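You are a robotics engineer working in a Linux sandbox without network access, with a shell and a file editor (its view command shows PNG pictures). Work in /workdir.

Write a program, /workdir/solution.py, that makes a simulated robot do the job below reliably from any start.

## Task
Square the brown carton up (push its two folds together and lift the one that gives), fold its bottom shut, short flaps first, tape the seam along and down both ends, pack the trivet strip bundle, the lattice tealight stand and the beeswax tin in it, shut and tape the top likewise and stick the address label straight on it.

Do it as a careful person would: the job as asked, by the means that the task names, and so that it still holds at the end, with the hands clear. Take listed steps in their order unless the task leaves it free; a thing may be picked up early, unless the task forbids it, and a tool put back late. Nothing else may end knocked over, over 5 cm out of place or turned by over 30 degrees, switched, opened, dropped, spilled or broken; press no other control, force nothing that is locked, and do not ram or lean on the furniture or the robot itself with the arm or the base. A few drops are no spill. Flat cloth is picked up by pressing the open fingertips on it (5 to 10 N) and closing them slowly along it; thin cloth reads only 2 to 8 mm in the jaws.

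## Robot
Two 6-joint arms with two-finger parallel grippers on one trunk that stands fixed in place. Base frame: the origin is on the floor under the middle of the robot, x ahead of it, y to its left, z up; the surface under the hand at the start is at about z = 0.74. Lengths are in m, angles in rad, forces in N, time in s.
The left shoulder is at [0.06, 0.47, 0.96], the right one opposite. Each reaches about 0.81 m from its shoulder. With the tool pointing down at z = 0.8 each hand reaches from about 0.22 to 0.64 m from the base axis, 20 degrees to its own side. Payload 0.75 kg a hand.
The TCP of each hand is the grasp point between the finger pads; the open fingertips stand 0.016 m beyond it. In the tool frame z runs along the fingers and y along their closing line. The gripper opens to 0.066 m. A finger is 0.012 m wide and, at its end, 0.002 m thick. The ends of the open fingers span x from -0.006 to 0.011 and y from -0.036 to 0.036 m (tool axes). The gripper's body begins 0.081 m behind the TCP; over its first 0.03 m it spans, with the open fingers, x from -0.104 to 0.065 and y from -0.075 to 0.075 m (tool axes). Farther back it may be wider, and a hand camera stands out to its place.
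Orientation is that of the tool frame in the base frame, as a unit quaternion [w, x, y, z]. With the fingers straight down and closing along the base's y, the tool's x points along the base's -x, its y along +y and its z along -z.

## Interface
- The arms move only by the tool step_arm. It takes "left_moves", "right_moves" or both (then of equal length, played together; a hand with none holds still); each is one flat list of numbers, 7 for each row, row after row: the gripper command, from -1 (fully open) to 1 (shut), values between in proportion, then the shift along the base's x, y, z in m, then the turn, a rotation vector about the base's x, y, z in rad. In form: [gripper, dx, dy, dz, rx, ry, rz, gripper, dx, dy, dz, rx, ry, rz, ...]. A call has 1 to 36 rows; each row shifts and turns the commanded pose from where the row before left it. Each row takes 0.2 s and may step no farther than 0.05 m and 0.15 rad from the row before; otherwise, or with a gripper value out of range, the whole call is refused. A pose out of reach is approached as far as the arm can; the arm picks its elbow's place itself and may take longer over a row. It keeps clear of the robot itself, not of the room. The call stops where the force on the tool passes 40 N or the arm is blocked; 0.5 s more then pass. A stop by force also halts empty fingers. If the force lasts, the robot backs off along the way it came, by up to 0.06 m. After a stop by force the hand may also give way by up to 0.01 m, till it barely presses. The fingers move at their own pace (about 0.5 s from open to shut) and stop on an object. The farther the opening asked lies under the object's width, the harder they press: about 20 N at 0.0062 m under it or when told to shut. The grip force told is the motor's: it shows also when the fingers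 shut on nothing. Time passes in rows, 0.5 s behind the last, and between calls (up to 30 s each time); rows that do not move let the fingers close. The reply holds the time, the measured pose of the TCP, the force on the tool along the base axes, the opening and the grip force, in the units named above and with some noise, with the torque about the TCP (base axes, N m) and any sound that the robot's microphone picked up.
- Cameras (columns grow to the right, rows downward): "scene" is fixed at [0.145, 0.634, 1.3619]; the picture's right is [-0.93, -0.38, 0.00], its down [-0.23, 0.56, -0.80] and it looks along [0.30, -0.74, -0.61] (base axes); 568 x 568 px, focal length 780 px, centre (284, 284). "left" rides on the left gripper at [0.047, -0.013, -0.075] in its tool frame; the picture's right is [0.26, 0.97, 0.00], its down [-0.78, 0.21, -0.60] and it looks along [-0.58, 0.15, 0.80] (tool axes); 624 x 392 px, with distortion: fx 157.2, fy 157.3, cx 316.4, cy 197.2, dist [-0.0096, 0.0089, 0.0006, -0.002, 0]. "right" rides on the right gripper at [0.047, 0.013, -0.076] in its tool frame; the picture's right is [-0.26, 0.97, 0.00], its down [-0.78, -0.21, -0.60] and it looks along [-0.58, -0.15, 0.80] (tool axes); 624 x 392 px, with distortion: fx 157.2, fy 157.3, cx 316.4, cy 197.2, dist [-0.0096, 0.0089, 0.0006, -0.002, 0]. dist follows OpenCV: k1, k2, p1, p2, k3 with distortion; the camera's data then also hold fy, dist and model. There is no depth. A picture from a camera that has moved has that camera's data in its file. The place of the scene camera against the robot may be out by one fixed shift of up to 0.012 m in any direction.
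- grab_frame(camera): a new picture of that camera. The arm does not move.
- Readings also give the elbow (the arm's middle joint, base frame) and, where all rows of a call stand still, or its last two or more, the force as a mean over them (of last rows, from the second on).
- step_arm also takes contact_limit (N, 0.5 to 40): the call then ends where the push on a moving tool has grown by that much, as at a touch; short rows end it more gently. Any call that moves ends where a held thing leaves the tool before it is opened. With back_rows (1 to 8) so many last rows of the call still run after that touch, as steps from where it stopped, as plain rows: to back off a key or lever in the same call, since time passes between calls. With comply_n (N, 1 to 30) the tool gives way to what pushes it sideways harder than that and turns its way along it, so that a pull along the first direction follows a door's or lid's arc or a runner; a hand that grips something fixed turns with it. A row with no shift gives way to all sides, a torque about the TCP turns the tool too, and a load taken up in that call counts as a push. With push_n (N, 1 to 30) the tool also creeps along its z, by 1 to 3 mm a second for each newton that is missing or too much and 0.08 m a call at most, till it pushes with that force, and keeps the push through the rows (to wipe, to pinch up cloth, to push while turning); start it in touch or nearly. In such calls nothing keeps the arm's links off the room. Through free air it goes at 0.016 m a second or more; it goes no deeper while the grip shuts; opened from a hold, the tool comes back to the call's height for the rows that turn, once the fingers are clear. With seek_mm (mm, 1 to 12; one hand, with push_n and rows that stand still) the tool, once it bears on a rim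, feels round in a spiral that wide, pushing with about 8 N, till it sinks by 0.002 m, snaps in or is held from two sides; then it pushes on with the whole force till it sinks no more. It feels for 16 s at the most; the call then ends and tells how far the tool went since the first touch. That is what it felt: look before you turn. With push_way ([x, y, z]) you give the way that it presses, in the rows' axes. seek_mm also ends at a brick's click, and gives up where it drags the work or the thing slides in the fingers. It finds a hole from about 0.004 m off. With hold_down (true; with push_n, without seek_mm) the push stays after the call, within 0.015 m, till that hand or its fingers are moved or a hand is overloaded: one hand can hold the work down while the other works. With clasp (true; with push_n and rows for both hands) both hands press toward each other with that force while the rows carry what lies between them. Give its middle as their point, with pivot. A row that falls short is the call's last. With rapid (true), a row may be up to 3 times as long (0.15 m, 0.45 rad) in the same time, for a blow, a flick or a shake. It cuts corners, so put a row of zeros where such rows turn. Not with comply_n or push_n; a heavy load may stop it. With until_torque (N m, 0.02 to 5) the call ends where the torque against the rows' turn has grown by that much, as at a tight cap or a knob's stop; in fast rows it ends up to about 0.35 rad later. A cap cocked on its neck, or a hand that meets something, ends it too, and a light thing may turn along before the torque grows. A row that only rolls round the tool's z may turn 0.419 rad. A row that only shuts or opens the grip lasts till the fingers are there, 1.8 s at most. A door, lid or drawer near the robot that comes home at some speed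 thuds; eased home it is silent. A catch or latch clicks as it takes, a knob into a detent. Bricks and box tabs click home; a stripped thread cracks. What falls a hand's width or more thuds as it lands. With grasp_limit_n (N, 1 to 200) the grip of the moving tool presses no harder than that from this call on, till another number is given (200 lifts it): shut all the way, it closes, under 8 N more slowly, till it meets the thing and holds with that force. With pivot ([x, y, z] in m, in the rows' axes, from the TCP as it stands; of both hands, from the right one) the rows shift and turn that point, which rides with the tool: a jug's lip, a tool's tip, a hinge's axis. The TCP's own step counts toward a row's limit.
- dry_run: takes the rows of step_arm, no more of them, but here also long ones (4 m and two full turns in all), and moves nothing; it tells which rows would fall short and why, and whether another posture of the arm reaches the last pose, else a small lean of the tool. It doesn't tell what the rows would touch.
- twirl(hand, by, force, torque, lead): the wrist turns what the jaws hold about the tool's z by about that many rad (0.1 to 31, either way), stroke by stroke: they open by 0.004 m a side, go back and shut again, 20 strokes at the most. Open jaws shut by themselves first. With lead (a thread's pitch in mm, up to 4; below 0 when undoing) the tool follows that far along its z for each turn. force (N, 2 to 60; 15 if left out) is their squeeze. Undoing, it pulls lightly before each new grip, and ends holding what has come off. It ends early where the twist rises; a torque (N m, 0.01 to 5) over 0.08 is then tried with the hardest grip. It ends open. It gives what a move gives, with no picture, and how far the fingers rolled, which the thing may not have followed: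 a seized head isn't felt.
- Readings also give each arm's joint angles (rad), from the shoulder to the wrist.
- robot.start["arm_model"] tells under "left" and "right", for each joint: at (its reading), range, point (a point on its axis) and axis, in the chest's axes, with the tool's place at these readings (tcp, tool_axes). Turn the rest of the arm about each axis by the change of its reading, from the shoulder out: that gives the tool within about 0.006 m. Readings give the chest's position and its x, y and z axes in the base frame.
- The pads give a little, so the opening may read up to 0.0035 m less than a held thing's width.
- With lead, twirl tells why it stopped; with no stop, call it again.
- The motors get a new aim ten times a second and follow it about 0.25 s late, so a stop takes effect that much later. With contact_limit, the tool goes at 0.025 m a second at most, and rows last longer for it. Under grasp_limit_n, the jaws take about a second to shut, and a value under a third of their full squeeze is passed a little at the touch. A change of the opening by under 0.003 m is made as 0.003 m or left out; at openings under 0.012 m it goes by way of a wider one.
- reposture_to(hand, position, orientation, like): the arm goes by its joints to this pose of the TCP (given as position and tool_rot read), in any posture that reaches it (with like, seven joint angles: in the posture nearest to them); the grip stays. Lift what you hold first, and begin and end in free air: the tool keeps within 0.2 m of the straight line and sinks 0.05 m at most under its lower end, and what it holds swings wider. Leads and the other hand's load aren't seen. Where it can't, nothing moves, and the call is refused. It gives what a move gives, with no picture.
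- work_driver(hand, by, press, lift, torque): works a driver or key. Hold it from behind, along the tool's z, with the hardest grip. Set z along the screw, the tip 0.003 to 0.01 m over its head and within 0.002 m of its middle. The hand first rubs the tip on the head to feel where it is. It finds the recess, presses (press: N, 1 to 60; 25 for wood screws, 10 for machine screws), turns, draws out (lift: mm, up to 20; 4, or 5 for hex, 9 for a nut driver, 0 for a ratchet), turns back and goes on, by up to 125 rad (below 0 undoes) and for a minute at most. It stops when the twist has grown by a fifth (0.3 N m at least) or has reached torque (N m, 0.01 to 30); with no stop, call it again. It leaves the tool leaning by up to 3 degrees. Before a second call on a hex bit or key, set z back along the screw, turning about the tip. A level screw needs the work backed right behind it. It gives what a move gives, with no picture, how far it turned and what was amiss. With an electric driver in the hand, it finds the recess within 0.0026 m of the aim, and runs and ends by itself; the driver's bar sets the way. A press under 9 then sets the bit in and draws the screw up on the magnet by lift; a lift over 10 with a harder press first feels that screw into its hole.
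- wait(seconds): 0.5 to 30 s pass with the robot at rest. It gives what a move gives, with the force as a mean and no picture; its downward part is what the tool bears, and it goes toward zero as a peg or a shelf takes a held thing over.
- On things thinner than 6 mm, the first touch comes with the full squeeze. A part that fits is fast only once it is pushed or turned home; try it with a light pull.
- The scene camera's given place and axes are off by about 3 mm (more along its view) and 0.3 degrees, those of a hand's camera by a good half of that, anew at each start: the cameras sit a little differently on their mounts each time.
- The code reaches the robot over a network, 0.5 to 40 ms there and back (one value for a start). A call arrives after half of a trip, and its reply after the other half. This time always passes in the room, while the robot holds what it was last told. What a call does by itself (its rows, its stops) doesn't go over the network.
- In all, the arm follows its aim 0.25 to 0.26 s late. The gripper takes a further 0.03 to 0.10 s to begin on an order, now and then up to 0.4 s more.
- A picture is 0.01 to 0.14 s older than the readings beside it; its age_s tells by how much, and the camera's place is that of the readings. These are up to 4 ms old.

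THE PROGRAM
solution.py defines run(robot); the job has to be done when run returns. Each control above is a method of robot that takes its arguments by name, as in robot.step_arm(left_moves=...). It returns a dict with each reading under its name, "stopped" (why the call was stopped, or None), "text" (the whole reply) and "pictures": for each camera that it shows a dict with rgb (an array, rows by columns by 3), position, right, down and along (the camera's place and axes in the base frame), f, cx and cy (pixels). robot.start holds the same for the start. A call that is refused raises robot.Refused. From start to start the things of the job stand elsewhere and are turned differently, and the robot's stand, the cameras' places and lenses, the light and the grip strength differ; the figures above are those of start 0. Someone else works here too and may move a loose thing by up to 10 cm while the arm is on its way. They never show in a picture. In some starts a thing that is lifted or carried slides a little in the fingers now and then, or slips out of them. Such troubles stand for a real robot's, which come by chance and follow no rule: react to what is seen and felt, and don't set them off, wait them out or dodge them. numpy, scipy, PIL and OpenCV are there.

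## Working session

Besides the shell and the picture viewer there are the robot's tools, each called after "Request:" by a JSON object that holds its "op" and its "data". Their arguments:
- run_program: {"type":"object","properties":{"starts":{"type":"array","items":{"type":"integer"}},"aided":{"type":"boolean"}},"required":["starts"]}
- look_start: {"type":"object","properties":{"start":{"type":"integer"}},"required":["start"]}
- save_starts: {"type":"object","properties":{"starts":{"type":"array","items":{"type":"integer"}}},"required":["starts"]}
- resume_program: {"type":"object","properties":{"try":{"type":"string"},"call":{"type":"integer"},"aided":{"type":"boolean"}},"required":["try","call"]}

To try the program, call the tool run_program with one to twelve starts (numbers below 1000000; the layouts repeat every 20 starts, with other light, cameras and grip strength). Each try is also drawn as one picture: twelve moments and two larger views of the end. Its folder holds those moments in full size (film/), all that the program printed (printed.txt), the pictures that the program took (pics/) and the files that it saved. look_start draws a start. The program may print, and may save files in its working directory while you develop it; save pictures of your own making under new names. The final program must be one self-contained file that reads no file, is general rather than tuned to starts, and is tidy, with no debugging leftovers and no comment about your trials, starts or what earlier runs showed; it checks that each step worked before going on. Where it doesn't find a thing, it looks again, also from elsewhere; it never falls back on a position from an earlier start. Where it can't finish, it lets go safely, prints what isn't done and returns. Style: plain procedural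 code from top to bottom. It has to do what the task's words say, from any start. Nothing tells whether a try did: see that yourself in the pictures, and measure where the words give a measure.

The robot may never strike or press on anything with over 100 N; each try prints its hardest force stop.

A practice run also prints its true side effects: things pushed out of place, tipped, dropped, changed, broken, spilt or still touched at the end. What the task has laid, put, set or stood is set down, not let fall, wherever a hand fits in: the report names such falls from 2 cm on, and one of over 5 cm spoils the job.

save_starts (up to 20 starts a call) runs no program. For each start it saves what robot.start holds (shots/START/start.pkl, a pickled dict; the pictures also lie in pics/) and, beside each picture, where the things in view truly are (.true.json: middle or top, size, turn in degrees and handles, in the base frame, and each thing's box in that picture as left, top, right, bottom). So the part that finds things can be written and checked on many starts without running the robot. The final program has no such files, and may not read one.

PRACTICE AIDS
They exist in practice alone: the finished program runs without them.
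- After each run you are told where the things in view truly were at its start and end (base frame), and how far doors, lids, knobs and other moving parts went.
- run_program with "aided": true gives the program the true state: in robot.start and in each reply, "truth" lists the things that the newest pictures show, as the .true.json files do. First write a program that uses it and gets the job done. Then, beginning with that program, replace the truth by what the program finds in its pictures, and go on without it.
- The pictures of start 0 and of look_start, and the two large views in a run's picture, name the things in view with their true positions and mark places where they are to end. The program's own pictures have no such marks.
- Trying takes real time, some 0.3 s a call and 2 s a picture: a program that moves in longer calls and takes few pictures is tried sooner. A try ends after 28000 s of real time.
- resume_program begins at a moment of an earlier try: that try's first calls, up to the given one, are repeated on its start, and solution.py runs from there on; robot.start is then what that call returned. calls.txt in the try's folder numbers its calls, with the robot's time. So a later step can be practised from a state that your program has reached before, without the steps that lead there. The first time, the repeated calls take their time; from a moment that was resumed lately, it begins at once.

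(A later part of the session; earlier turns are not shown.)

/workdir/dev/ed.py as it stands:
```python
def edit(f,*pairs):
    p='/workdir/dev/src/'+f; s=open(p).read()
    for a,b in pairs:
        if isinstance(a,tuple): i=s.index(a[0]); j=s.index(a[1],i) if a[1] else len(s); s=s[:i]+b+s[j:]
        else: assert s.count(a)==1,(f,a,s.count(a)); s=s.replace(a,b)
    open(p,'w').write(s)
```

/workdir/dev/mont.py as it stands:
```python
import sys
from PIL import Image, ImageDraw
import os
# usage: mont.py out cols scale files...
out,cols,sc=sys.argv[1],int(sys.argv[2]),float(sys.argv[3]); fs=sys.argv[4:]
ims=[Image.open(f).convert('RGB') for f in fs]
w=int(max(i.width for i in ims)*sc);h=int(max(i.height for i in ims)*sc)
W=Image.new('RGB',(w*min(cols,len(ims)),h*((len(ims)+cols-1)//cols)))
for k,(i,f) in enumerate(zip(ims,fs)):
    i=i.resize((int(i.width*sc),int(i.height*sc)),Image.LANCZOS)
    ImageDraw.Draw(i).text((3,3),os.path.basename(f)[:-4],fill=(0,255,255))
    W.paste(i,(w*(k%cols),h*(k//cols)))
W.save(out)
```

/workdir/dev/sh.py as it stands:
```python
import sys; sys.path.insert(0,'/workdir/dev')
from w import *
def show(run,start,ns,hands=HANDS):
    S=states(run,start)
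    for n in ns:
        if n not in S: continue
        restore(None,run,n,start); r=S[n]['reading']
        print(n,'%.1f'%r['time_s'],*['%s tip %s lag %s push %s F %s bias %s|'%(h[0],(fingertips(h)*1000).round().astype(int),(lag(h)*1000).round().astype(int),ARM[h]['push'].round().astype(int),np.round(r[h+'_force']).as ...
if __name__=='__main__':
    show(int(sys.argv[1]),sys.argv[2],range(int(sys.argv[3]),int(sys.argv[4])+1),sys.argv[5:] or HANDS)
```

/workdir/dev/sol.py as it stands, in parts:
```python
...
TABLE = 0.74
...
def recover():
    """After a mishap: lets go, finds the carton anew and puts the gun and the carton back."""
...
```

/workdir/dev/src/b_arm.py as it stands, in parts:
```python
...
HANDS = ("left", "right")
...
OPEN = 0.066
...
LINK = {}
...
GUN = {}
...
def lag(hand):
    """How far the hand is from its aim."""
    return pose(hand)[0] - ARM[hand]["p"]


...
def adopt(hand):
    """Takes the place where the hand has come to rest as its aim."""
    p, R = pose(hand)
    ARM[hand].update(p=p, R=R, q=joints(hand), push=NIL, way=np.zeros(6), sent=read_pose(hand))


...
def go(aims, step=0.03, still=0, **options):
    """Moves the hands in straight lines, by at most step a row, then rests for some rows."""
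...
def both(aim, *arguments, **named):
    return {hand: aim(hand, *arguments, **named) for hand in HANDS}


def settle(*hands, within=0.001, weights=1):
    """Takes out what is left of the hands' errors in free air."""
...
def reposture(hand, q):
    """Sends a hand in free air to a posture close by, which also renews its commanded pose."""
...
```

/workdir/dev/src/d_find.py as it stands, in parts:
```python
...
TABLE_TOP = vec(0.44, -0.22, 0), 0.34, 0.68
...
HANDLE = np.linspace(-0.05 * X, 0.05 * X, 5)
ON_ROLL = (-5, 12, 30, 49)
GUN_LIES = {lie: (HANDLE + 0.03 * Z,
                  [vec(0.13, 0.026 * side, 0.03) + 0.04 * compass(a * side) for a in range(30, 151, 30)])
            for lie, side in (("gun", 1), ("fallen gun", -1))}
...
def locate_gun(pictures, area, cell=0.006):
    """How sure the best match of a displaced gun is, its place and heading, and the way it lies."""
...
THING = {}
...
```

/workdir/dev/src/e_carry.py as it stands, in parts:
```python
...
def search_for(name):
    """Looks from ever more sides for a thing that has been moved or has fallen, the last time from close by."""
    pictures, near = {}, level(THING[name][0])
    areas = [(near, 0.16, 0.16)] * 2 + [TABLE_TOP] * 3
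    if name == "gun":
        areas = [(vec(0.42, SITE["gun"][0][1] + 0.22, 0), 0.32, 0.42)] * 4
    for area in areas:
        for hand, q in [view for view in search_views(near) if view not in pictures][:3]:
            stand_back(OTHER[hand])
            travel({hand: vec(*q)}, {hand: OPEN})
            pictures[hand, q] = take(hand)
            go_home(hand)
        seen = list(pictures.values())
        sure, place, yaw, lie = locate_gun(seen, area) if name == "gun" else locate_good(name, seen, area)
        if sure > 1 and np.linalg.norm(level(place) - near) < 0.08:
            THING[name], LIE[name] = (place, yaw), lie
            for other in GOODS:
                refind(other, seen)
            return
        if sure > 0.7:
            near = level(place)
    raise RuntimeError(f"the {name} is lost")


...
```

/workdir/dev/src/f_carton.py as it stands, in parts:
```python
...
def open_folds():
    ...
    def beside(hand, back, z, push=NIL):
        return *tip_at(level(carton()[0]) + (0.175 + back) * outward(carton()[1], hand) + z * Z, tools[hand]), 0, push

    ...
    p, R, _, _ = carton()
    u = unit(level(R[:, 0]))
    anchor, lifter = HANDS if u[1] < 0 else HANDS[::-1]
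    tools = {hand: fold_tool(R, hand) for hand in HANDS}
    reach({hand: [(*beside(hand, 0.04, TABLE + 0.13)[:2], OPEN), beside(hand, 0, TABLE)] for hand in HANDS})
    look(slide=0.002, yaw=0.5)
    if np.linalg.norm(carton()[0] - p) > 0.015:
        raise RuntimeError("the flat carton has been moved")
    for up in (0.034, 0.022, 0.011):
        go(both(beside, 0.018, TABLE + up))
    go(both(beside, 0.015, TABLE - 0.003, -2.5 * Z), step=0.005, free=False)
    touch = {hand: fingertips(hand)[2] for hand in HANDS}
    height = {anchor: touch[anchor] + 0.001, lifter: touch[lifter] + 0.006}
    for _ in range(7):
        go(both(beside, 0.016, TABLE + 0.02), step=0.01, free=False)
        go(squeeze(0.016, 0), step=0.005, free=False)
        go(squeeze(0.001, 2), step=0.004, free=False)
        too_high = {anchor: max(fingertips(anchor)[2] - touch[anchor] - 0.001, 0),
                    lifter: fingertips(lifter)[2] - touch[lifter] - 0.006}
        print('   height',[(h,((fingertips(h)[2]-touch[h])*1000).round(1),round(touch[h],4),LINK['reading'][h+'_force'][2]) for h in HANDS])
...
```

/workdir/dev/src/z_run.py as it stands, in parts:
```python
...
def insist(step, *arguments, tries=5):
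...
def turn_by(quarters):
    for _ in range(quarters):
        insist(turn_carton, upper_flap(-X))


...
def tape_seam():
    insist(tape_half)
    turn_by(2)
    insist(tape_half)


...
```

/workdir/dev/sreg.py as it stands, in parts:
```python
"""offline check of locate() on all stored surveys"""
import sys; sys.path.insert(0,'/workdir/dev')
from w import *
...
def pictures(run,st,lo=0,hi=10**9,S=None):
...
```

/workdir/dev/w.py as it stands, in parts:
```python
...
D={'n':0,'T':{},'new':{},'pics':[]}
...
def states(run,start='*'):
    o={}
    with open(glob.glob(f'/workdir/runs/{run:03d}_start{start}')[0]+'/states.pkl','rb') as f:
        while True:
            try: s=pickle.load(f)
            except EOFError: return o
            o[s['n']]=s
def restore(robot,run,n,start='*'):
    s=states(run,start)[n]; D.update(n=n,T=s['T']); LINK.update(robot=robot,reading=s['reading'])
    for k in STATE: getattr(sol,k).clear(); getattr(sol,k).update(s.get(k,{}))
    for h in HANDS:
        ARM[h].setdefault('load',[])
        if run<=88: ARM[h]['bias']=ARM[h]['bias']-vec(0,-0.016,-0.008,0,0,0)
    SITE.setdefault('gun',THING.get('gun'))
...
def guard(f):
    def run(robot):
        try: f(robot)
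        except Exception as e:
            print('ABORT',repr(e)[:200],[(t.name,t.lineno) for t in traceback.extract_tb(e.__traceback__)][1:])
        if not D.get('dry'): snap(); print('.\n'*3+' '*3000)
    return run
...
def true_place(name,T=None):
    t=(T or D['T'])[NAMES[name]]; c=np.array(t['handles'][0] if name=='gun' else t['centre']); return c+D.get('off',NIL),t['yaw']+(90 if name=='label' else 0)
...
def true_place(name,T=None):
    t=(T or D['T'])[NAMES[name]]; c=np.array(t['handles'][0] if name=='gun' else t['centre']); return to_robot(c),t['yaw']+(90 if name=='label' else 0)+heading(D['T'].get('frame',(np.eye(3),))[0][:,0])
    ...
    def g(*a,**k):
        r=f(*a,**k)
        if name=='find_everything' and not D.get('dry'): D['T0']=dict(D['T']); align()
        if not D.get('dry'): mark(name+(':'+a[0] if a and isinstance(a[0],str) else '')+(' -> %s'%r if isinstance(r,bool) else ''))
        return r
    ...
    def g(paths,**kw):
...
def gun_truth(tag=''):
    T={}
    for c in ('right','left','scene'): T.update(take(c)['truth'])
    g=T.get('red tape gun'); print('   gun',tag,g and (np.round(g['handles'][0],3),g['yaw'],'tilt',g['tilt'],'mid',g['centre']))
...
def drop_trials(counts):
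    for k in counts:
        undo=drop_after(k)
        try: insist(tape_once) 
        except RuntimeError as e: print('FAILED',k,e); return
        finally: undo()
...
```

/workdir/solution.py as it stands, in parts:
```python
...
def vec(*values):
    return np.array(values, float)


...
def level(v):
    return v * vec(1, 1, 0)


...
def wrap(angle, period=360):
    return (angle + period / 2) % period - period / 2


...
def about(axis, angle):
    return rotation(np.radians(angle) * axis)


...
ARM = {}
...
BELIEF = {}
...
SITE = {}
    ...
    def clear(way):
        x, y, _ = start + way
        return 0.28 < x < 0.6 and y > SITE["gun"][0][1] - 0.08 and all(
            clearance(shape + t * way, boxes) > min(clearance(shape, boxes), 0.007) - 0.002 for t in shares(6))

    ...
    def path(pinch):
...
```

View /workdir/runs/105_start55/film.png

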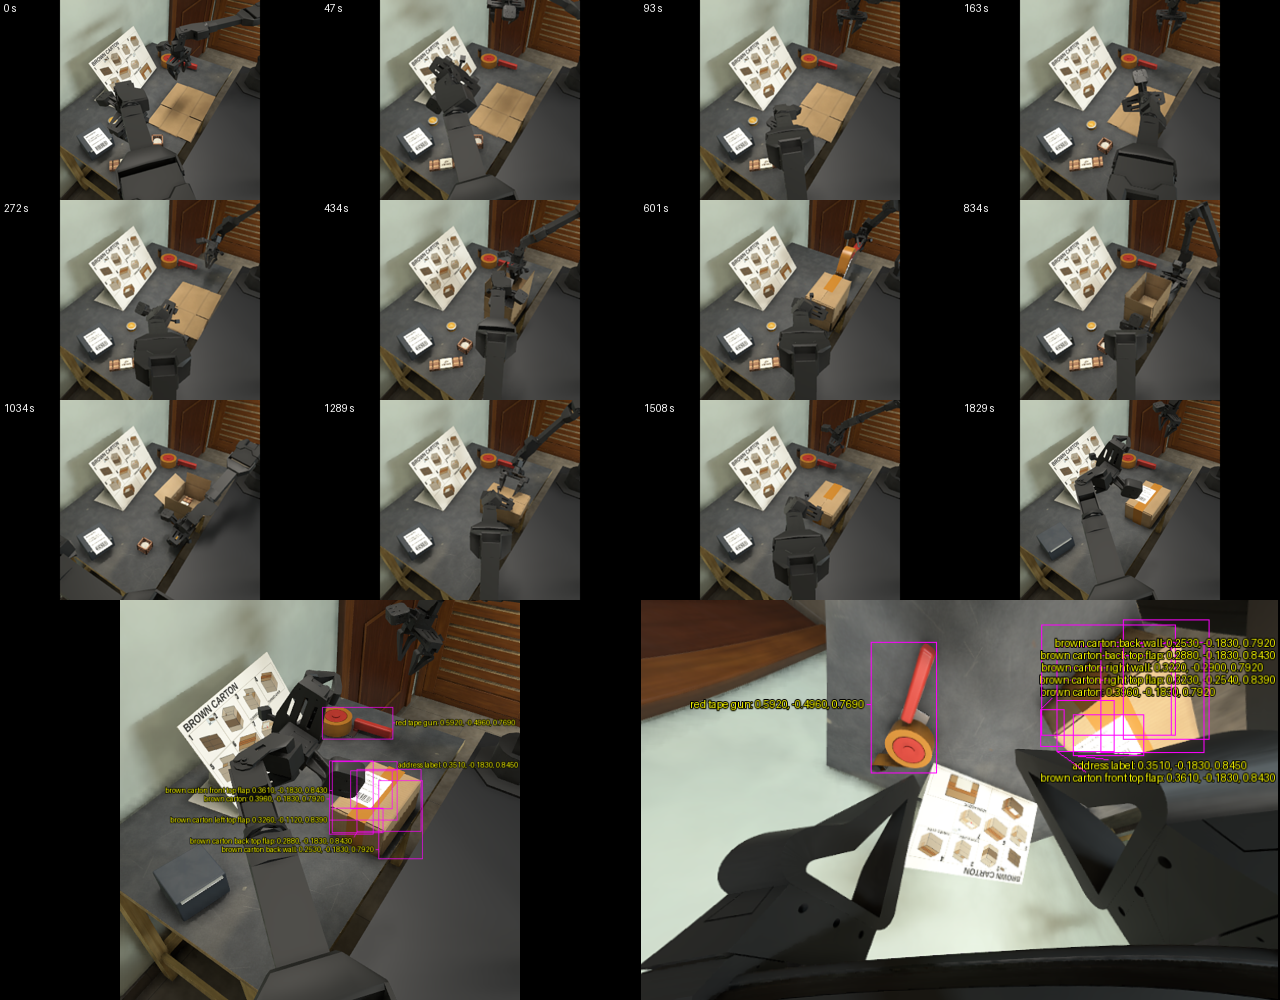

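```bash
cd /workdir; cat > /tmp/e1.py <<'EOF'
import sys; sys.path.insert(0,'/workdir/dev')
from ed import edit
edit('d_find.py',('ON_ROLL = (-5, 12, 30, 49)','ON_ROLL = (-21, -3, 14, 31, 49)'))
edit('z_run.py',('''    insist(tape_half)
    turn_by(2)
    insist(tape_half)''','''    insist(tape_half, tries=8)
    turn_by(2)
    insist(tape_half, tries=8)'''))
edit('e_carry.py',
('''    pictures, near = {}, level(THING[name][0])
    areas = [(near, 0.16, 0.16)] * 2 + [TABLE_TOP] * 3
    if name == "gun":
        areas = [(vec(0.42, SITE["gun"][0][1] + 0.22, 0), 0.32, 0.42)] * 4
''','''    pictures, near, enough = {}, level(THING[name][0]), 1
    areas = [(near, 0.16, 0.16)] * 2 + [TABLE_TOP] * 3
    if name == "gun":
        areas, enough = [(vec(0.42, SITE["gun"][0][1] + 0.22, 0), 0.32, 0.42)] * 4, 6
'''),
('if sure > 1 and np.linalg.norm(level(place) - near) < 0.08:','if sure > 1 and np.linalg.norm(level(place) - near) < 0.08 and len(seen) >= enough:'))
EOF
python3 /tmp/e1.py; dev/final; cp /tmp/main_solution.py solution.py; cat > /tmp/t10.py <<'EOF'
import sys; sys.path.insert(0,'/workdir/dev')
from sreg import *
def st(r,n):
    global S
    S=states(r,52); s=S[n]; BELIEF.update(s['BELIEF']); THING.clear(); THING.update(s['THING']); D['T']=s['T']; SITE.update(s['SITE']); ARM.update(s['ARM'])
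for r,lo,hi in ((101,456,490),(102,240,260),(102,415,440),(103,240,260),(103,325,342),(101,290,308),(101,246,262),(99,424,434),(104,240,256),(104,335,350),(104,425,442),(104,940,952)):
    st(r,hi); P=pictures(r,52,lo,hi,S); c,yaw=true_place('gun'); g=D['T']['red tape gun']; print(r,len(P),c.round(3),round(yaw),g['tilt'],g['centre'],end=' ')
    for k in (3,6):
        if k<=len(P)+2:
            A=(vec(0.42, SITE["gun"][0][1] + 0.22, 0), 0.32, 0.42); s,p,y,l=locate_gun(P[:k],A)
            h=p+about(Z,y)@GUN_LIES[l][0][2]
            print('|',k,l,round(s,2),(1000*(h-c)@about(Z,yaw))[:2].round(),round(wrap(y-yaw)),end='')
    print()
EOF
python3 /tmp/t10.py
```

```text
101 12 [ 0.279 -0.313  0.908] -42 90 [0.316, -0.347, 0.827] | 3 49 1.94 [ 7. 14.] 0| 6 49 2.28 [ 7. 14.] 0
102 6 [ 0.206 -0.239  0.84 ] -39 90 [0.276, -0.297, 0.809] | 3 -3 1.22 [ 3. 26.] 3| 6 14 1.43 [10.  2.] 9
102 9 [ 0.208 -0.235  0.839] -41 90 [0.277, -0.295, 0.809] | 3 -21 1.21 [-29.  48.] -13| 6 -21 1.32 [-21.  68.] -37
103 6 [ 0.212 -0.206  0.837] -64 90 [0.253, -0.288, 0.808] | 3 -3 1.58 [-7. 22.] -2| 6 -3 2.12 [-4.  1.] 4
103 8 [ 0.209 -0.164  0.772] -70 90 [0.243, -0.253, 0.789] | 3 -3 1.76 [ 67. -16.] 4| 6 -3 2.28 [ 53. -18.] 10
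101 7 [ 0.307 -0.289  0.761] 6 176 [0.402, -0.298, 0.767] | 3 fallen gun 1.68 [-7. -2.] -6| 6 fallen gun 1.89 [11. -4.] 0
101 8 [ 0.41  -0.344  0.761] -89 176 [0.395, -0.438, 0.767] | 3 fallen gun 1.73 [ 8. 10.] -1| 6 fallen gun 2.1 [-10.  -8.] -1
99 4 [ 0.484 -0.337  0.761] -90 176 [0.468, -0.432, 0.767] | 3 fallen gun 1.87 [-3.  2.] -6| 6 fallen gun 2.12 [-9. -4.] 0
104 5 [ 0.525 -0.237  0.761] -115 176 [0.471, -0.315, 0.767] | 3 fallen gun 1.67 [-3. -4.] -5| 6 fallen gun 2.09 [-3. -4.] -5
104 6 [ 0.236 -0.471  0.761] 11 176 [0.332, -0.471, 0.767] | 3 fallen gun 1.64 [-3. -6.] -5| 6 fallen gun 2.0 [-3. -6.] -5
104 5 [ 0.271 -0.56   0.769] 81 0 [0.269, -0.466, 0.769] | 3 gun 1.83 [-15.   5.] -3| 6 gun 2.21 [9. 8.] 3
104 4 [ 0.235 -0.336  0.769] -15 0 [0.331, -0.344, 0.769] | 3 gun 2.04 [ 8. -8.] 3| 6 gun 2.22 [ 8. -8.] 3
```

Request:
{"op": "run_program", "data": {"starts": [54,55,56], "aided": true}}

```text
start 54: the program ran to its end; ended at 1609 s after 823 calls; force stops 0; side effects: none; picture: runs/106_start54/film.png
truly, at the start (base frame, m): trivet strip bundle middle [0.332, 0.172, 0.749], turned 73.0 degrees; brown carton inside top [0.328, -0.173, 0.813], turned -118.0 degrees; lattice tealight stand middle [0.528, -0.091, 0.76], turned 83.0 degrees; beeswax tin middle [0.304, 0.017, 0.75], turned 30.0 degrees; address label middle [0.515, 0.091, 0.815], turned -73.0 degrees; brown carton left wall middle [0.384, -0.162, 0.748], turned to 2.0 degrees (shut 90.0, open 0.0); brown carton back wall middle [0.303, -0.317, 0.751], turned to 178.0 degrees (shut 90.0, open 0.0); brown carton left bottom flap middle [0.311, -0.124, 0.748], turned to 0.0 degrees (shut 90.0, open 0.0); brown carton front bottom flap middle [0.291, -0.153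, 0.742], turned to 0.0 degrees (shut 90.0, open 0.0); brown carton left top flap middle [0.457, -0.2, 0.748], turned to 0.0 degrees (shut 90.0, open 0.0); brown carton front top flap middle [0.444, -0.233, 0.742], turned to 0.0 degrees (shut 90.0, open 0.0); brown carton back bottom flap middle [0.227, -0.277, 0.751], turned to 0.0 degrees (shut 90.0, open 0.0); brown carton back top flap middle [0.38, -0.357, 0.751], turned to 0.0 degrees (shut 90.0, open 0.0); brown carton right wall middle [0.287, -0.349, 0.744], turned to 2.0 degrees (shut 90.0, open 0.0); brown carton right top flap middle [0.36, -0.387, 0.744], turned to -0.0 degrees (shut 90.0, open 0.0); label feeder middle [0.54, 0.098, 0.777], turned -73.0 degrees
truly, at the end (base frame, m): brown carton middle [0.381, -0.175, 0.792], turned -87.0 degrees; address label middle [0.332, -0.18, 0.845], turned -178.0 degrees; red tape gun middle [0.38, -0.551, 0.769], turned 10.0 degrees; brown carton right top flap middle [0.313, -0.251, 0.839], turned to 90.0 degrees (shut 90.0, open 0.0); brown carton right wall middle [0.315, -0.286, 0.792], turned to 89.4 degrees (shut 90.0, open 0.0); brown carton front top flap middle [0.345, -0.177, 0.843], turned to 90.3 degrees (shut 90.0, open 0.0); brown carton back top flap middle [0.273, -0.182, 0.843], turned to 90.3 degrees (shut 90.0, open 0.0); brown carton back wall middle [0.238, -0.184, 0.792], turned to 90.6 degrees (shut 90.0, open 0.0); leaflet middle [0.704, -0.25, 0.873], turned -87.0 degrees
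truly, parts that move: brown carton left wall turns from 90 (shut) to 0 (open) degrees: 2 at the start, 2 to 135 on the way, 89.4 at the end; brown carton back wall turns from 90 (shut) to 0 (open) degrees: 178 at the start, 45 to 178 on the way, 90.6 at the end; brown carton left bottom flap turns from 90 (shut) to 0 (open) degrees: 0 at the start, -0.6 to 139.8 on the way, 89.7 at the end; brown carton front bottom flap turns from 90 (shut) to 0 (open) degrees: 0 at the start, -0.9 to 90.4 on the way, 90 at the end; brown carton left top flap turns from 90 (shut) to 0 (open) degrees: 0 at the start, 0 to 139.5 on the way, 90 at the end; brown carton front top flap turns from 90 (shut) to 0 (open) degrees: 0 at the start, -103.1 to 90.4 on the way, 90.3 at the end; brown carton back bottom flap turns from 90 (shut) to 0 (open) degrees: 0 at the start, 0 to 90.4 on the way, 90 at the end; brown carton back top flap turns from 90 (shut) to 0 (open) degrees: 0 at the start, -87.1 to 90.4 on the way, 90.3 at the end

start 55: the program ran to its end; ended at 1713 s after 878 calls; force stops 0; side effects: none; picture: runs/106_start55/film.png
truly, at the start (base frame, m): brown carton middle [0.34, -0.105, 0.742], turned -87.0 degrees; trivet strip bundle middle [0.396, 0.238, 0.749], turned 42.0 degrees; brown carton inside top [0.295, -0.107, 0.813], turned -87.0 degrees; lattice tealight stand middle [0.342, 0.08, 0.76], turned 33.0 degrees; beeswax tin middle [0.599, 0.096, 0.75], turned 4.0 degrees; address label middle [0.54, 0.243, 0.815], turned -106.0 degrees; brown carton back wall middle [0.347, -0.245, 0.751], turned to 178.0 degrees (shut 90.0, open 0.0); brown carton back top flap middle [0.433, -0.24, 0.751], turned to 0.0 degrees (shut 90.0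, open 0.0); brown carton front top flap middle [0.426, -0.101, 0.742], turned to 0.0 degrees (shut 90.0, open 0.0); brown carton left wall middle [0.338, -0.07, 0.748], turned to 2.0 degrees (shut 90.0, open 0.0); brown carton left top flap middle [0.42, -0.066, 0.748], turned to 0.0 degrees (shut 90.0, open 0.0); brown carton back bottom flap middle [0.261, -0.249, 0.751], turned to 0.0 degrees (shut 90.0, open 0.0); brown carton front bottom flap middle [0.253, -0.11, 0.742], turned to 0.0 degrees (shut 90.0, open 0.0); brown carton left bottom flap middle [0.255, -0.074, 0.748], turned to 0.0 degrees (shut 90.0, open 0.0); label feeder middle [0.565, 0.236, 0.777], turned -106.0 degrees; leaflet middle [0.731, -0.184, 0.873], turned -81.0 degrees
truly, at the end (base frame, m): brown carton middle [0.398, -0.181, 0.792], turned -89.0 degrees; address label middle [0.352, -0.182, 0.845], turned -180.0 degrees; brown carton right top flap middle [0.327, -0.254, 0.839], turned to 90.0 degrees (shut 90.0, open 0.0); brown carton right wall middle [0.328, -0.29, 0.792], turned to 89.3 degrees (shut 90.0, open 0.0); red tape gun middle [0.592, -0.496, 0.769], turned 4.0 degrees; brown carton front top flap middle [0.362, -0.182, 0.843], turned to 90.3 degrees (shut 90.0, open 0.0); brown carton back top flap middle [0.29, -0.185, 0.843], turned to 90.3 degrees (shut 90.0, open 0.0); brown carton back wall middle [0.254, -0.185, 0.792], turned to 90.7 degrees (shut 90.0, open 0.0); brown carton left top flap middle [0.325, -0.112, 0.839], turned to 90.0 degrees (shut 90.0, open 0.0); brown carton front bottom flap middle [0.362, -0.182, 0.742], turned to 90.0 degrees (shut 90.0, open 0.0); brown carton back bottom flap middle [0.29, -0.185, 0.742], turned to 90.0 degrees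 (shut 90.0, open 0.0)
truly, parts that move: brown carton back wall turns from 90 (shut) to 0 (open) degrees: 178 at the start, 45 to 178 on the way, 90.7 at the end; brown carton back top flap turns from 90 (shut) to 0 (open) degrees: 0 at the start, -88 to 90.4 on the way, 90.3 at the end; brown carton front top flap turns from 90 (shut) to 0 (open) degrees: 0 at the start, -102.1 to 90.4 on the way, 90.3 at the end; brown carton left wall turns from 90 (shut) to 0 (open) degrees: 2 at the start, 2 to 135 on the way, 89.3 at the end; brown carton left top flap turns from 90 (shut) to 0 (open) degrees: 0 at the start, 0 to 139.8 on the way, 90 at the end; brown carton back bottom flap turns from 90 (shut) to 0 (open) degrees: 0 at the start, 0 to 90.4 on the way, 90 at the end; brown carton front bottom flap turns from 90 (shut) to 0 (open) degrees: 0 at the start, -0.9 to 90.4 on the way, 90 at the end; brown carton left bottom flap turns from 90 (shut) to 0 (open) degrees: 0 at the start, 0 to 139.7 on the way, 89.7 at the end

start 56: the program ran to its end; ended at 1630 s after 819 calls; force stops 0; side effects: none; picture: runs/106_start56/film.png
truly, at the start (base frame, m): brown carton middle [0.437, -0.248, 0.742], turned -90.0 degrees; trivet strip bundle middle [0.352, -0.036, 0.749], turned 100.0 degrees; brown carton inside top [0.392, -0.248, 0.813], turned -90.0 degrees; lattice tealight stand middle [0.453, -0.083, 0.76], turned -161.0 degrees; beeswax tin middle [0.267, -0.069, 0.75], turned 131.0 degrees; address label middle [0.5, 0.076, 0.815], turned -108.0 degrees; label feeder middle [0.525, 0.068, 0.777], turned -108.0 degrees; brown carton back wall middle [0.437, -0.388, 0.751], turned to 178.0 degrees (shut 90.0, open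 0.0); brown carton back top flap middle [0.523, -0.388, 0.751], turned to 0.0 degrees (shut 90.0, open 0.0); brown carton back bottom flap middle [0.35, -0.388, 0.751], turned to 0.0 degrees (shut 90.0, open 0.0); brown carton left wall middle [0.437, -0.213, 0.748], turned to 2.0 degrees (shut 90.0, open 0.0); brown carton front top flap middle [0.523, -0.248, 0.742], turned to 0.0 degrees (shut 90.0, open 0.0); brown carton front bottom flap middle [0.35, -0.248, 0.742], turned to 0.0 degrees (shut 90.0, open 0.0); brown carton left top flap middle [0.519, -0.213, 0.748], turned to 0.0 degrees (shut 90.0, open 0.0); leaflet middle [0.702, -0.293, 0.873], turned -87.0 degrees; brown carton left bottom flap middle [0.354, -0.213, 0.748], turned to 0.0 degrees (shut 90.0, open 0.0)
truly, at the end (base frame, m): brown carton middle [0.395, -0.166, 0.792], turned -88.0 degrees; address label middle [0.349, -0.169, 0.845], turned -179.0 degrees; brown carton right top flap middle [0.326, -0.24, 0.839], turned to 90.0 degrees (shut 90.0, open 0.0); red tape gun middle [0.391, -0.618, 0.769], turned 5.0 degrees; brown carton right wall middle [0.327, -0.276, 0.792], turned to 89.2 degrees (shut 90.0, open 0.0); brown carton front top flap middle [0.36, -0.167, 0.843], turned to 90.3 degrees (shut 90.0, open 0.0); brown carton back top flap middle [0.288, -0.171, 0.843], turned to 90.3 degrees (shut 90.0, open 0.0); leaflet middle [0.702, -0.293, 0.873], turned -87.0 degrees; brown carton back wall middle [0.252, -0.172, 0.792], turned to 90.8 degrees (shut 90.0, open 0.0); brown carton left top flap middle [0.322, -0.098, 0.839], turned to 90.0 degrees (shut 90.0, open 0.0)
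truly, parts that move: brown carton back wall turns from 90 (shut) to 0 (open) degrees: 178 at the start, 45 to 178 on the way, 90.8 at the end; brown carton back top flap turns from 90 (shut) to 0 (open) degrees: 0 at the start, -90 to 90.4 on the way, 90.3 at the end; brown carton back bottom flap turns from 90 (shut) to 0 (open) degrees: 0 at the start, 0 to 90.3 on the way, 90 at the end; brown carton left wall turns from 90 (shut) to 0 (open) degrees: 2 at the start, 2 to 135 on the way, 89.2 at the end; brown carton front top flap turns from 90 (shut) to 0 (open) degrees: 0 at the start, -99 to 90.4 on the way, 90.3 at the end; brown carton front bottom flap turns from 90 (shut) to 0 (open) degrees: 0 at the start, -1.5 to 90.4 on the way, 90 at the end; brown carton left top flap turns from 90 (shut) to 0 (open) degrees: 0 at the start, 0 to 140 on the way, 90 at the end; brown carton left bottom flap turns from 90 (shut) to 0 (open) degrees: 0 at the start, 0 to 139.7 on the way, 89.7 at the end
```

```bash
cd /workdir; for s in 54 55; do echo == $s; awk '$1>=84 && $1<=126{printf "%s:%d%s ",$1,$2,($4=="grab_frame"?"P":($4=="reposture_to"?"R":($4=="wait"?"W":"")))}' runs/105_start$s/calls.txt; echo; ls runs/105_start$s/pics | grep png | sort -n | awk -F_ '$1>=85 && $1<=145' | tr '\n' ' '; echo; dev/f 106 $s | grep -n "MARK\|height" | sed -n 1,14p | cut -c1-170; done
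```

```text
== 54
84:187P 85:191 86:192 87:196 88:197 89:199 90:199P 91:199P 92:207 93:207P 94:207P 95:211 96:212 97:212 98:213 99:215 100:216 101:217 102:218 103:220 104:221 105:222 106:224 107:225 108:226 109:228 110:229 111:230 112:233 113:235 114:235R 115:237 116:239 117:241 118:241R 119:246 120:246P 121:246P 122:256 123:258 124:258P 125:258P 126:262 
091_right.png 095_right.png 102_right.png 105_left.png 106_right.png 113_left.png 114_right.png 117_left.png 118_right.png 
2:MARK find_everything call 28 t 55.7
4:MARK carry:tin -> True call 44 t 102.9
6:MARK carry:stand -> True call 64 t 139.1
7:MARK make_room call 64 t 139.1
14:MARK drag call 93 t 197.9
16: height ['left' 0.2 0.7402 16.9 'right' 5.7 0.7408 0.6]
26:MARK open_folds call 120 t 242.9
31:MARK roll_over call 142 t 283.5
33:MARK start_short_flaps call 155 t 314.5
38:MARK crease_short_flaps call 168 t 365.2
41:MARK turn_carton call 182 t 392.5
56:MARK crease_long_flaps call 205 t 444.9
59:MARK turn_carton call 217 t 469.3
63:MARK take_gun call 237 t 505.5
== 55
84:199 85:200 86:201 87:202 88:203 89:204 90:205 91:205 92:206 93:209 94:211 95:214 96:215 97:218 98:218P 99:220 100:222 101:225 102:226 103:228 104:228P 105:236 106:240 107:240P 108:240P 109:243 110:244 111:245 112:246 113:248 114:250 115:251 116:252R 117:254 118:256 119:258 120:258R 121:263 122:263P 123:263P 124:271 125:271P 126:271P 
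087_left.png 091_left.png 095_left.png 101_left.png 123_right.png 129_right.png 133_left.png 134_right.png 
2:MARK find_everything call 28 t 56.1
4:MARK carry:stand -> True call 44 t 101.1
6:MARK carry:tin -> True call 60 t 128.5
7:MARK make_room call 60 t 128.5
10:MARK drag call 69 t 142.9
12: height ['left' 0.1 0.7413 6.9 'right' 4.1 0.74 1.0]
13: height ['left' 0.1 0.7413 6.8 'right' 5.5 0.74 0.6]
23:MARK open_folds call 100 t 192.8
28:MARK roll_over call 121 t 232.9
30:MARK start_short_flaps call 131 t 264.5
35:MARK crease_short_flaps call 144 t 316.9
38:MARK turn_carton call 155 t 341.8
53:MARK crease_long_flaps call 175 t 392.0
56:MARK turn_carton call 186 t 416.0
```

```bash
cd /workdir; python3 dev/sh.py 106 54 96 112 left | cut -c1-120; python3 dev/sh.py 106 55 72 92 left | cut -c1-120; ls runs/105_start55/pics | grep png | sort -n | awk -F_ '$1>=130 && $1<=165' | tr '\n' ' '; cd runs; python3 ../dev/mont.py /tmp/m.png 2 1 105_start54/pics/117_left.png 105_start54/pics/118_right.png 105_start55/pics/133_left.png 105_start55/pics/134_right.png
```

```text
96 206.5 l tip [316  20 870] lag [-2  8  1] push [0 0 0] F [1 0 2] bias [-4  2 30]|
97 209.8 l tip [315   2 771] lag [-2 11 -3] push [0 0 0] F [-3  5  4] bias [-4  2 30]|
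98 210.6 l tip [315   1 756] lag [-1 10 -6] push [0 0 0] F [-3  5  4] bias [-2 12 20]|
99 211.3 l tip [316   0 744] lag [-1  9 -6] push [0 0 0] F [-3  4  5] bias [-2 18 10]|
100 212.6 l tip [318  -3 740] lag [2 8 3] push [ 0  0 -2] F [-12  25  26] bias [-2 21  0]|
101 213.7 l tip [318  -3 754] lag [ 2  8 -6] push [0 0 0] F [ 4 -5 -6] bias [-2 21  0]|
102 215.1 l tip [319  -4 740] lag [ 2  7 -1] push [ 0  0 -2] F [-7 15 18] bias [-2 21  0]|
103 216.4 l tip [324 -15 740] lag [ 8 11 -1] push [ 0 -2 -2] F [-9 21 17] bias [-2 21  0]|
104 217.3 l tip [323 -20 741] lag [ 7  6 -1] push [  0 -10  -2] F [-4 21  8] bias [-2 21  0]|
105 219.1 l tip [324 -21 740] lag [ 8  4 -1] push [  0 -14  -2] F [ 1 16  3] bias [-2 21  0]|
106 220.0 l tip [323 -21 741] lag [-1  0  0] push [ -1 -10  -3] F [0 7 5] bias [-2 21  0]|
107 221.1 l tip [323 -21 742] lag [0 1 1] push [ 0 -7 -3] F [-4 15 15] bias [-2 21  0]|
108 222.7 l tip [324 -20 741] lag [0 1 0] push [ 0 -5 -3] F [-2  8 11] bias [-2 21  0]|
109 224.2 l tip [324 -20 740] lag [0 1 0] push [ 0 -4 -3] F [-2  7 11] bias [-2 21  0]|
110 225.7 l tip [324 -21 741] lag [0 1 0] push [ 0 -3 -3] F [-1  5 10] bias [-2 21  0]|
111 227.2 l tip [324 -21 741] lag [0 1 0] push [ 0 -3 -3] F [-3  8 12] bias [-2 21  0]|
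112 228.4 l tip [324 -20 740] lag [1 1 0] push [ 0 -3 -3] F [-4  8 10] bias [-2 21  0]|
72 151.9 l tip [312  12 868] lag [-2  2 -2] push [0 0 0] F [0 1 3] bias [ 2  7 -3]|
73 151.9 l tip [312  12 868] lag [-2  2 -2] push [0 0 0] F [0 1 3] bias [ 2  7 -3]|
74 155.4 l tip [315 -14 778] lag [ 0 -2  4] push [0 0 0] F [-3  5  4] bias [ 2  7 -3]|
75 156.1 l tip [315 -14 766] lag [ 0 -2  4] push [0 0 0] F [-4  4  4] bias [ 2  9 -1]|
76 156.8 l tip [314 -13 753] lag [-1 -1  1] push [0 0 0] F [-3  3  4] bias [ 2 12 -1]|
77 158.1 l tip [316 -13 741] lag [1 2 4] push [ 0  0 -2] F [-7 14 18] bias [ 2 13 -1]|
78 159.2 l tip [314 -11 758] lag [-1  2 -3] push [0 0 0] F [ 4 -6 -7] bias [ 2 13 -1]|
79 160.6 l tip [315 -12 742] lag [ 0  2 -1] push [ 0  0 -2] F [-4  7  8] bias [ 2 13 -1]|
80 161.9 l tip [318 -25 741] lag [ 2  3 -1] push [ 0 -2 -2] F [-6 10  7] bias [ 2 13 -1]|
81 163.1 l tip [314 -11 757] lag [-1  3 -4] push [0 0 0] F [ 4 -6 -5] bias [ 2 13 -1]|
82 164.4 l tip [315 -12 742] lag [ 0  2 -1] push [ 0  0 -2] F [-6  6  8] bias [ 2 13 -1]|
83 165.8 l tip [318 -25 741] lag [ 3  4 -1] push [ 0 -2 -2] F [-5 11  7] bias [ 2 13 -1]|
84 166.7 l tip [319 -26 741] lag [ 3  3 -1] push [  0 -10  -2] F [-5 19  5] bias [ 2 13 -1]|
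85 168.4 l tip [319 -27 741] lag [ 4  2 -1] push [  0 -14  -2] F [-5 22  4] bias [ 2 13 -1]|
86 169.4 l tip [319 -28 741] lag [ 0 -1  0] push [  0 -10  -3] F [-5 16  7] bias [ 2 13 -1]|
87 170.8 l tip [319 -28 741] lag [ 0 -1  0] push [ 0 -7 -3] F [-3 12  7] bias [ 2 13 -1]|
88 172.4 l tip [321 -27 741] lag [2 0 0] push [ 0 -5 -3] F [-3  8  8] bias [ 2 13 -1]|
89 173.9 l tip [321 -28 741] lag [ 2 -1  0] push [ 0 -4 -3] F [-2  7  7] bias [ 2 13 -1]|
90 175.5 l tip [321 -28 741] lag [ 2 -1  0] push [ 0 -3 -3] F [-2  7  9] bias [ 2 13 -1]|
91 177.0 l tip [321 -28 741] lag [ 2 -1  0] push [ 0 -3 -3] F [-1  6  9] bias [ 2 13 -1]|
92 178.1 l tip [321 -28 741] lag [ 2 -1  0] push [ 0 -3 -3] F [-1  6  6] bias [ 2 13 -1]|
133_left.png 134_right.png 149_left.png 150_right.png 153_left.png 154_right.png 
```

View /tmp/m.png

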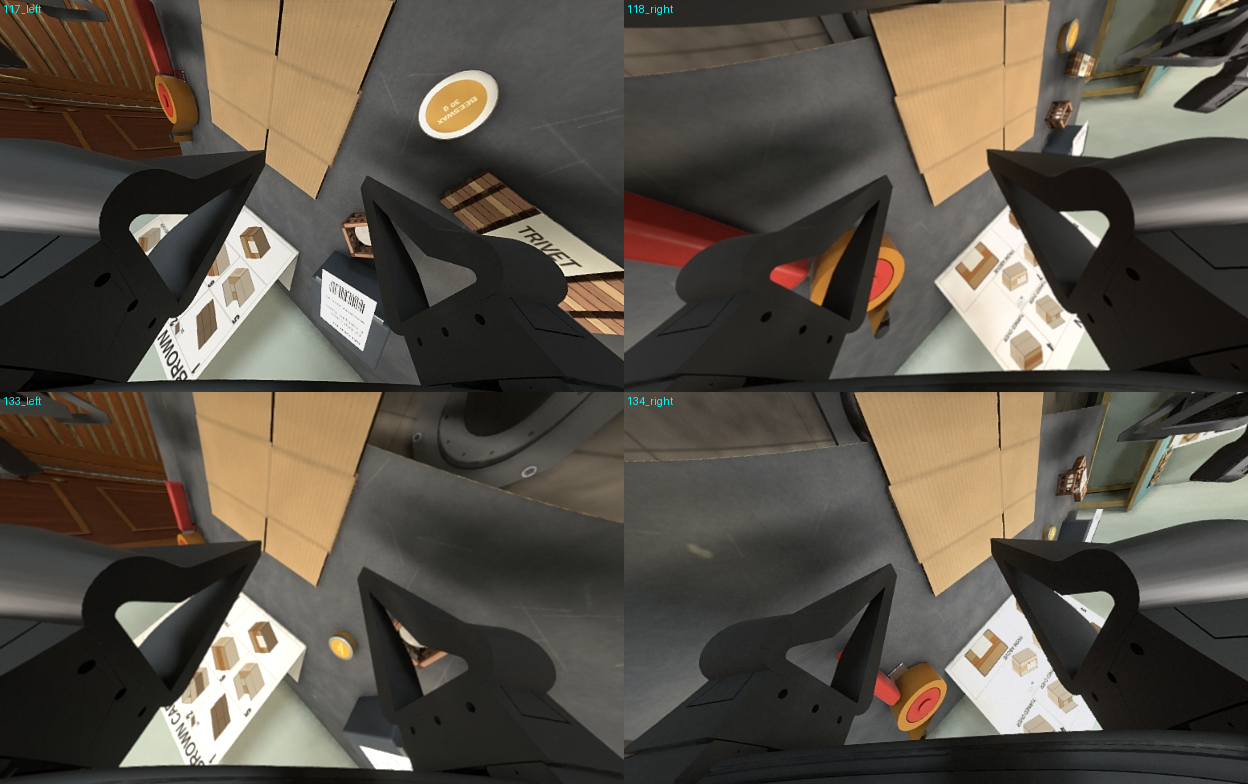

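```bash
cd /workdir; python3 dev/sh.py 106 54 62 96 left | cut -c1-120; cat > /tmp/t14.py <<'EOF'
import sys,glob,os; sys.path.insert(0,'/workdir/dev')
from sreg import *
print(open('/workdir/dev/sh.py').read())
EOF
python3 /tmp/t14.py
```

```text
62 132.5 l tip [ 402  473 1028] lag [-1  3  3] push [0 0 0] F [2 0 1] bias [ -6 -10  38]|
63 134.4 l tip [ 402  473 1028] lag [-1  3  3] push [0 0 0] F [2 0 1] bias [ -6 -10  38]|
64 139.1 l tip [ 402  473 1028] lag [-1  3  3] push [0 0 0] F [ 2 -1  2] bias [ -6 -10  38]|
65 141.3 l tip [ 322  253 1029] lag [0 4 4] push [0 0 0] F [0 0 0] bias [ -6 -10  38]|
66 149.1 l tip [ 322  253 1029] lag [0 4 4] push [0 0 0] F [0 0 1] bias [-10  -4  38]|
67 150.4 l tip [ 322  253 1029] lag [0 4 4] push [0 0 0] F [0 1 0] bias [-10  -4  38]|
68 150.4 l tip [ 322  253 1029] lag [0 4 4] push [0 0 0] F [0 1 0] bias [-10  -4  38]|
69 152.8 l tip [ 322  253 1029] lag [0 4 4] push [0 0 0] F [0 1 0] bias [-10  -4  38]|
70 154.0 l tip [ 322  253 1029] lag [0 4 4] push [0 0 0] F [-1  1  0] bias [-10  -4  38]|
71 157.7 l tip [ 322  253 1029] lag [0 4 4] push [0 0 0] F [0 0 0] bias [-10  -4  38]|
72 158.6 l tip [ 322  253 1029] lag [0 4 4] push [0 0 0] F [0 0 0] bias [-10  -4  38]|
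73 160.6 l tip [ 322  253 1029] lag [0 4 4] push [0 0 0] F [0 0 0] bias [-10  -4  38]|
74 160.6 l tip [ 322  253 1029] lag [0 4 4] push [0 0 0] F [0 0 0] bias [-10  -4  38]|
75 161.8 l tip [ 321  251 1028] lag [-1  2  3] push [0 0 0] F [-2  2  0] bias [-10  -4  38]|
76 166.5 l tip [ 321  251 1028] lag [-1  2  3] push [0 0 0] F [-2  2  0] bias [-9 -4 38]|
77 166.5 l tip [ 321  251 1028] lag [-1  2  3] push [0 0 0] F [-2  2  0] bias [-9 -4 38]|
78 170.4 l tip [ 321  251 1028] lag [-1  1  3] push [0 0 0] F [-1  2  0] bias [-9 -4 38]|
79 171.6 l tip [ 321  251 1028] lag [-1  1  3] push [0 0 0] F [-2  2  0] bias [-9 -4 38]|
80 175.3 l tip [ 322  251 1028] lag [-1  1  3] push [0 0 0] F [-2  2  0] bias [-9 -4 38]|
81 176.2 l tip [ 322  251 1028] lag [-1  1  3] push [0 0 0] F [-1  1  0] bias [-9 -4 38]|
82 178.2 l tip [ 322  250 1028] lag [-1  1  3] push [0 0 0] F [-1  1  0] bias [-9 -4 38]|
83 178.2 l tip [ 322  250 1028] lag [-1  1  3] push [0 0 0] F [-1  1  0] bias [-9 -4 38]|
84 186.3 l tip [357 -81 784] lag [ 0 -5 -1] push [0 0 0] F [-5  7  1] bias [-9 -4 38]|
85 186.3 l tip [357 -81 784] lag [ 0 -5 -1] push [0 0 0] F [-5  7  1] bias [ -8 -14  48]|
86 186.3 l tip [357 -81 785] lag [ 0 -5  0] push [0 0 0] F [-5  7  1] bias [ -8 -14  48]|
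87 190.2 l tip [356 -77 763] lag [-1 -1 -2] push [0 0 0] F [-3  3  2] bias [ -8 -14  48]|
88 191.3 l tip [356 -75 750] lag [-1  1 -1] push [ 0  0 -3] F [-9 15  9] bias [ -8 -14  45]|
89 195.1 l tip [282 -57 750] lag [7 9 0] push [ 0  0 -8] F [ 7 -8  4] bias [ -8 -14  45]|
90 196.0 l tip [272 -60 761] lag [-3  6  1] push [0 0 0] F [ 1 -1 -4] bias [ -8 -14  45]|
91 197.9 l tip [276 -70 969] lag [ 1 -4  4] push [0 0 0] F [ 0  2 -4] bias [ -8 -14  45]|
92 197.9 l tip [276 -70 969] lag [ 1 -4  4] push [0 0 0] F [ 0  2 -4] bias [-8 -8 40]|
93 197.9 l tip [276 -70 969] lag [ 1 -4  4] push [0 0 0] F [ 0  2 -4] bias [-8 -8 40]|
94 206.5 l tip [316  21 870] lag [-2  9  1] push [0 0 0] F [1 0 2] bias [-8 -8 40]|
95 206.5 l tip [316  21 870] lag [-2  9  1] push [0 0 0] F [1 0 2] bias [-4  2 30]|
96 206.5 l tip [316  20 870] lag [-2  8  1] push [0 0 0] F [1 0 2] bias [-4  2 30]|
import sys; sys.path.insert(0,'/workdir/dev')
from w import *
def show(run,start,ns,hands=HANDS):
    S=states(run,start)
    for n in ns:
        if n not in S: continue
        restore(None,run,n,start); r=S[n]['reading']
        print(n,'%.1f'%r['time_s'],*['%s tip %s lag %s push %s F %s bias %s|'%(h[0],(fingertips(h)*1000).round().astype(int),(lag(h)*1000).round().astype(int),ARM[h]['push'].round().astype(int),np.round(r[h+'_force']).astype(int),(ARM[h]['bias'][:3]*1000).round().astype(int)) for h in hands])
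if __name__=='__main__':
    show(int(sys.argv[1]),sys.argv[2],range(int(sys.argv[3]),int(sys.argv[4])+1),sys.argv[5:] or HANDS)
```

```bash
cd /workdir; for r in 091 098 106; do for d in runs/${r}_start*; do grep -m1 "height" $d/printed.txt | sed 's/np.float64//g' | cut -c1-110; done; done; cat > /tmp/t15.py <<'EOF'
import sys,glob,os; sys.path.insert(0,'/workdir/dev')
from w import *
for d in sorted(glob.glob('/workdir/runs/09[18]_start*')+glob.glob('/workdir/runs/106_start*')):
    r,s=os.path.basename(d).split('_start')
    try: S=states(int(r),s)
    except Exception as e: continue
    marks=[(int(l.split(' call ')[1].split()[0]),l.split()[1]) for l in open(d+'/printed.txt') if l.startswith('MARK')]
    out=[]
    for n in sorted(S):
        R=S[n]['reading']
        for h in HANDS:
            f=np.linalg.norm(R[h+'_force'])
            if f>29: out.append('%d%s:%d(%s)'%(n,h[0],f,next((m for k,m in marks if k>=n),'')[:12]))
    print(r,s,' '.join(out))
EOF
python3 /tmp/t15.py
```

```text
   height [('left', (0.1), (0.7397), 6.1), ('right', (5.4), (0.7393), -4.1)]
   height [('left', (0.6), (0.7398), 14.8), ('right', (3.5), (0.7386), -5.0)]
   height [('left', (-0.0), (0.7426), 9.3), ('right', (5.0), (0.7385), 0.4)]
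   height [('left', (0.3), (0.7412), 8.5), ('right', (5.8), (0.7392), -5.2)]
   height [('left', (6.4), (0.7395), 4.9), ('right', (0.2), (0.7387), 2.9)]
   height [('left', (0.5), (0.7404), 6.4), ('right', (4.1), (0.7393), -4.5)]
   height [('left', (0.0), (0.7401), 6.5), ('right', (2.6), (0.7403), -6.4)]
   height [('left', (-0.0), (0.7391), 5.1), ('right', (6.5), (0.7398), -4.8)]
   height [('left', (0.2), (0.7413), 4.9), ('right', (5.2), (0.7392), -4.9)]
   height [('left', (0.4), (0.742), 6.0), ('right', (3.9), (0.7387), -3.8)]
   height [('left', (0.2), (0.7397), 5.4), ('right', (7.0), (0.7402), 2.8)]
   height [('left', (0.2), (0.7402), 16.9), ('right', (5.7), (0.7408), 0.6)]
   height [('left', (0.1), (0.7413), 6.9), ('right', (4.1), (0.74), 1.0)]
   height [('left', (0.5), (0.7415), 11.8), ('right', (3.0), (0.7387), -1.8)]
091 25 
091 44 108l:36(open_folds)
091 47 
091 48 
091 49 
091 50 
098 25 
098 35 
098 48 362l:32(roll_over)
098 49 
098 51 130l:30(open_folds)
098 52 
106 54 100l:38(open_folds) 100r:35(open_folds)
106 55 349l:32(roll_over)
106 56 147l:31(open_folds)
```

```bash
cd /workdir; cat > /tmp/e1.py <<'EOF'
import sys; sys.path.insert(0,'/workdir/dev')
from ed import edit
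edit('f_carton.py',
('''    for up in (0.034, 0.022, 0.011):
        go(both(beside, 0.018, TABLE + up))
    go(both(beside, 0.015, TABLE - 0.003, -2.5 * Z), step=0.005, free=False)
''','''    go(both(beside, 0.018, TABLE + 0.045))
    settle(*HANDS, within=0.002)
    for up in (0.034, 0.022, 0.011):
        go(both(beside, 0.018, TABLE + up))
    go({hand: beside(hand, 0.015, TABLE - 0.0025 - lag(hand)[2], -2.5 * Z) for hand in HANDS}, step=0.005, free=False)
'''))
EOF
python3 /tmp/e1.py; dev/final; grep "MARK" runs/106_start56/printed.txt | sed -n 8,24p; sed -n '/^def restore/,/^def [a-z]/p' dev/w.py; sed -n '/^def guard/,/^def [a-z]/p' dev/w.py
```

```text
MARK open_folds call 170 t 345.9
MARK roll_over call 191 t 385.9
MARK start_short_flaps call 201 t 417.0
MARK crease_short_flaps call 216 t 470.0
MARK turn_carton call 230 t 497.2
MARK crease_long_flaps call 253 t 550.1
MARK turn_carton call 267 t 576.3
MARK take_gun call 284 t 610.7
MARK put_gun call 321 t 667.9
MARK tape_half call 321 t 667.9
MARK turn_carton call 331 t 686.7
MARK turn_carton call 342 t 710.9
MARK take_gun call 359 t 745.3
MARK put_gun call 395 t 802.0
MARK tape_half call 395 t 802.0
MARK roll_over call 417 t 838.1
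MARK roll_over call 437 t 870.9
def restore(robot,run,n,start='*'):
    s=states(run,start)[n]; D.update(n=n,T=s['T']); LINK.update(robot=robot,reading=s['reading'])
    for k in STATE: getattr(sol,k).clear(); getattr(sol,k).update(s.get(k,{}))
    for h in HANDS:
        ARM[h].setdefault('load',[])
        if run<=88: ARM[h]['bias']=ARM[h]['bias']-vec(0,-0.016,-0.008,0,0,0)
    SITE.setdefault('gun',THING.get('gun'))
def mark(name): snap(); print('MARK',name,'call',D['n'],'t',LINK['reading']['time_s'])
def guard(f):
    def run(robot):
        try: f(robot)
        except Exception as e:
            print('ABORT',repr(e)[:200],[(t.name,t.lineno) for t in traceback.extract_tb(e.__traceback__)][1:])
        if not D.get('dry'): snap(); print('.\n'*3+' '*3000)
    return run
NAMES={'trivet':'trivet strip bundle','stand':'lattice tealight stand','tin':'beeswax tin','label':'address label','gun':'red tape gun'}
def true_place(name,T=None):
```

```bash
cd /workdir; cat > solution.py <<'EOF'
import sys; sys.path.insert(0,'/workdir/dev')
from w import *
def main(robot):
    restore(robot,106,359,56); D['loud']=0; LINK['reading']=robot.start
    for h in HANDS: adopt(h); ARM[h]['gap']=OPEN; ARM[h]['bias']*=0; reposture(h,ARM[h]['q'])
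    THING['gun']=vec(0.4,-0.45,0),0; GUN['state']=np.zeros(6)
    sol.recover(); gun_truth('after')
    drop_trials([140,100,135,145,95,125])
run=guard(main)
EOF
```

```text
(no output)
```

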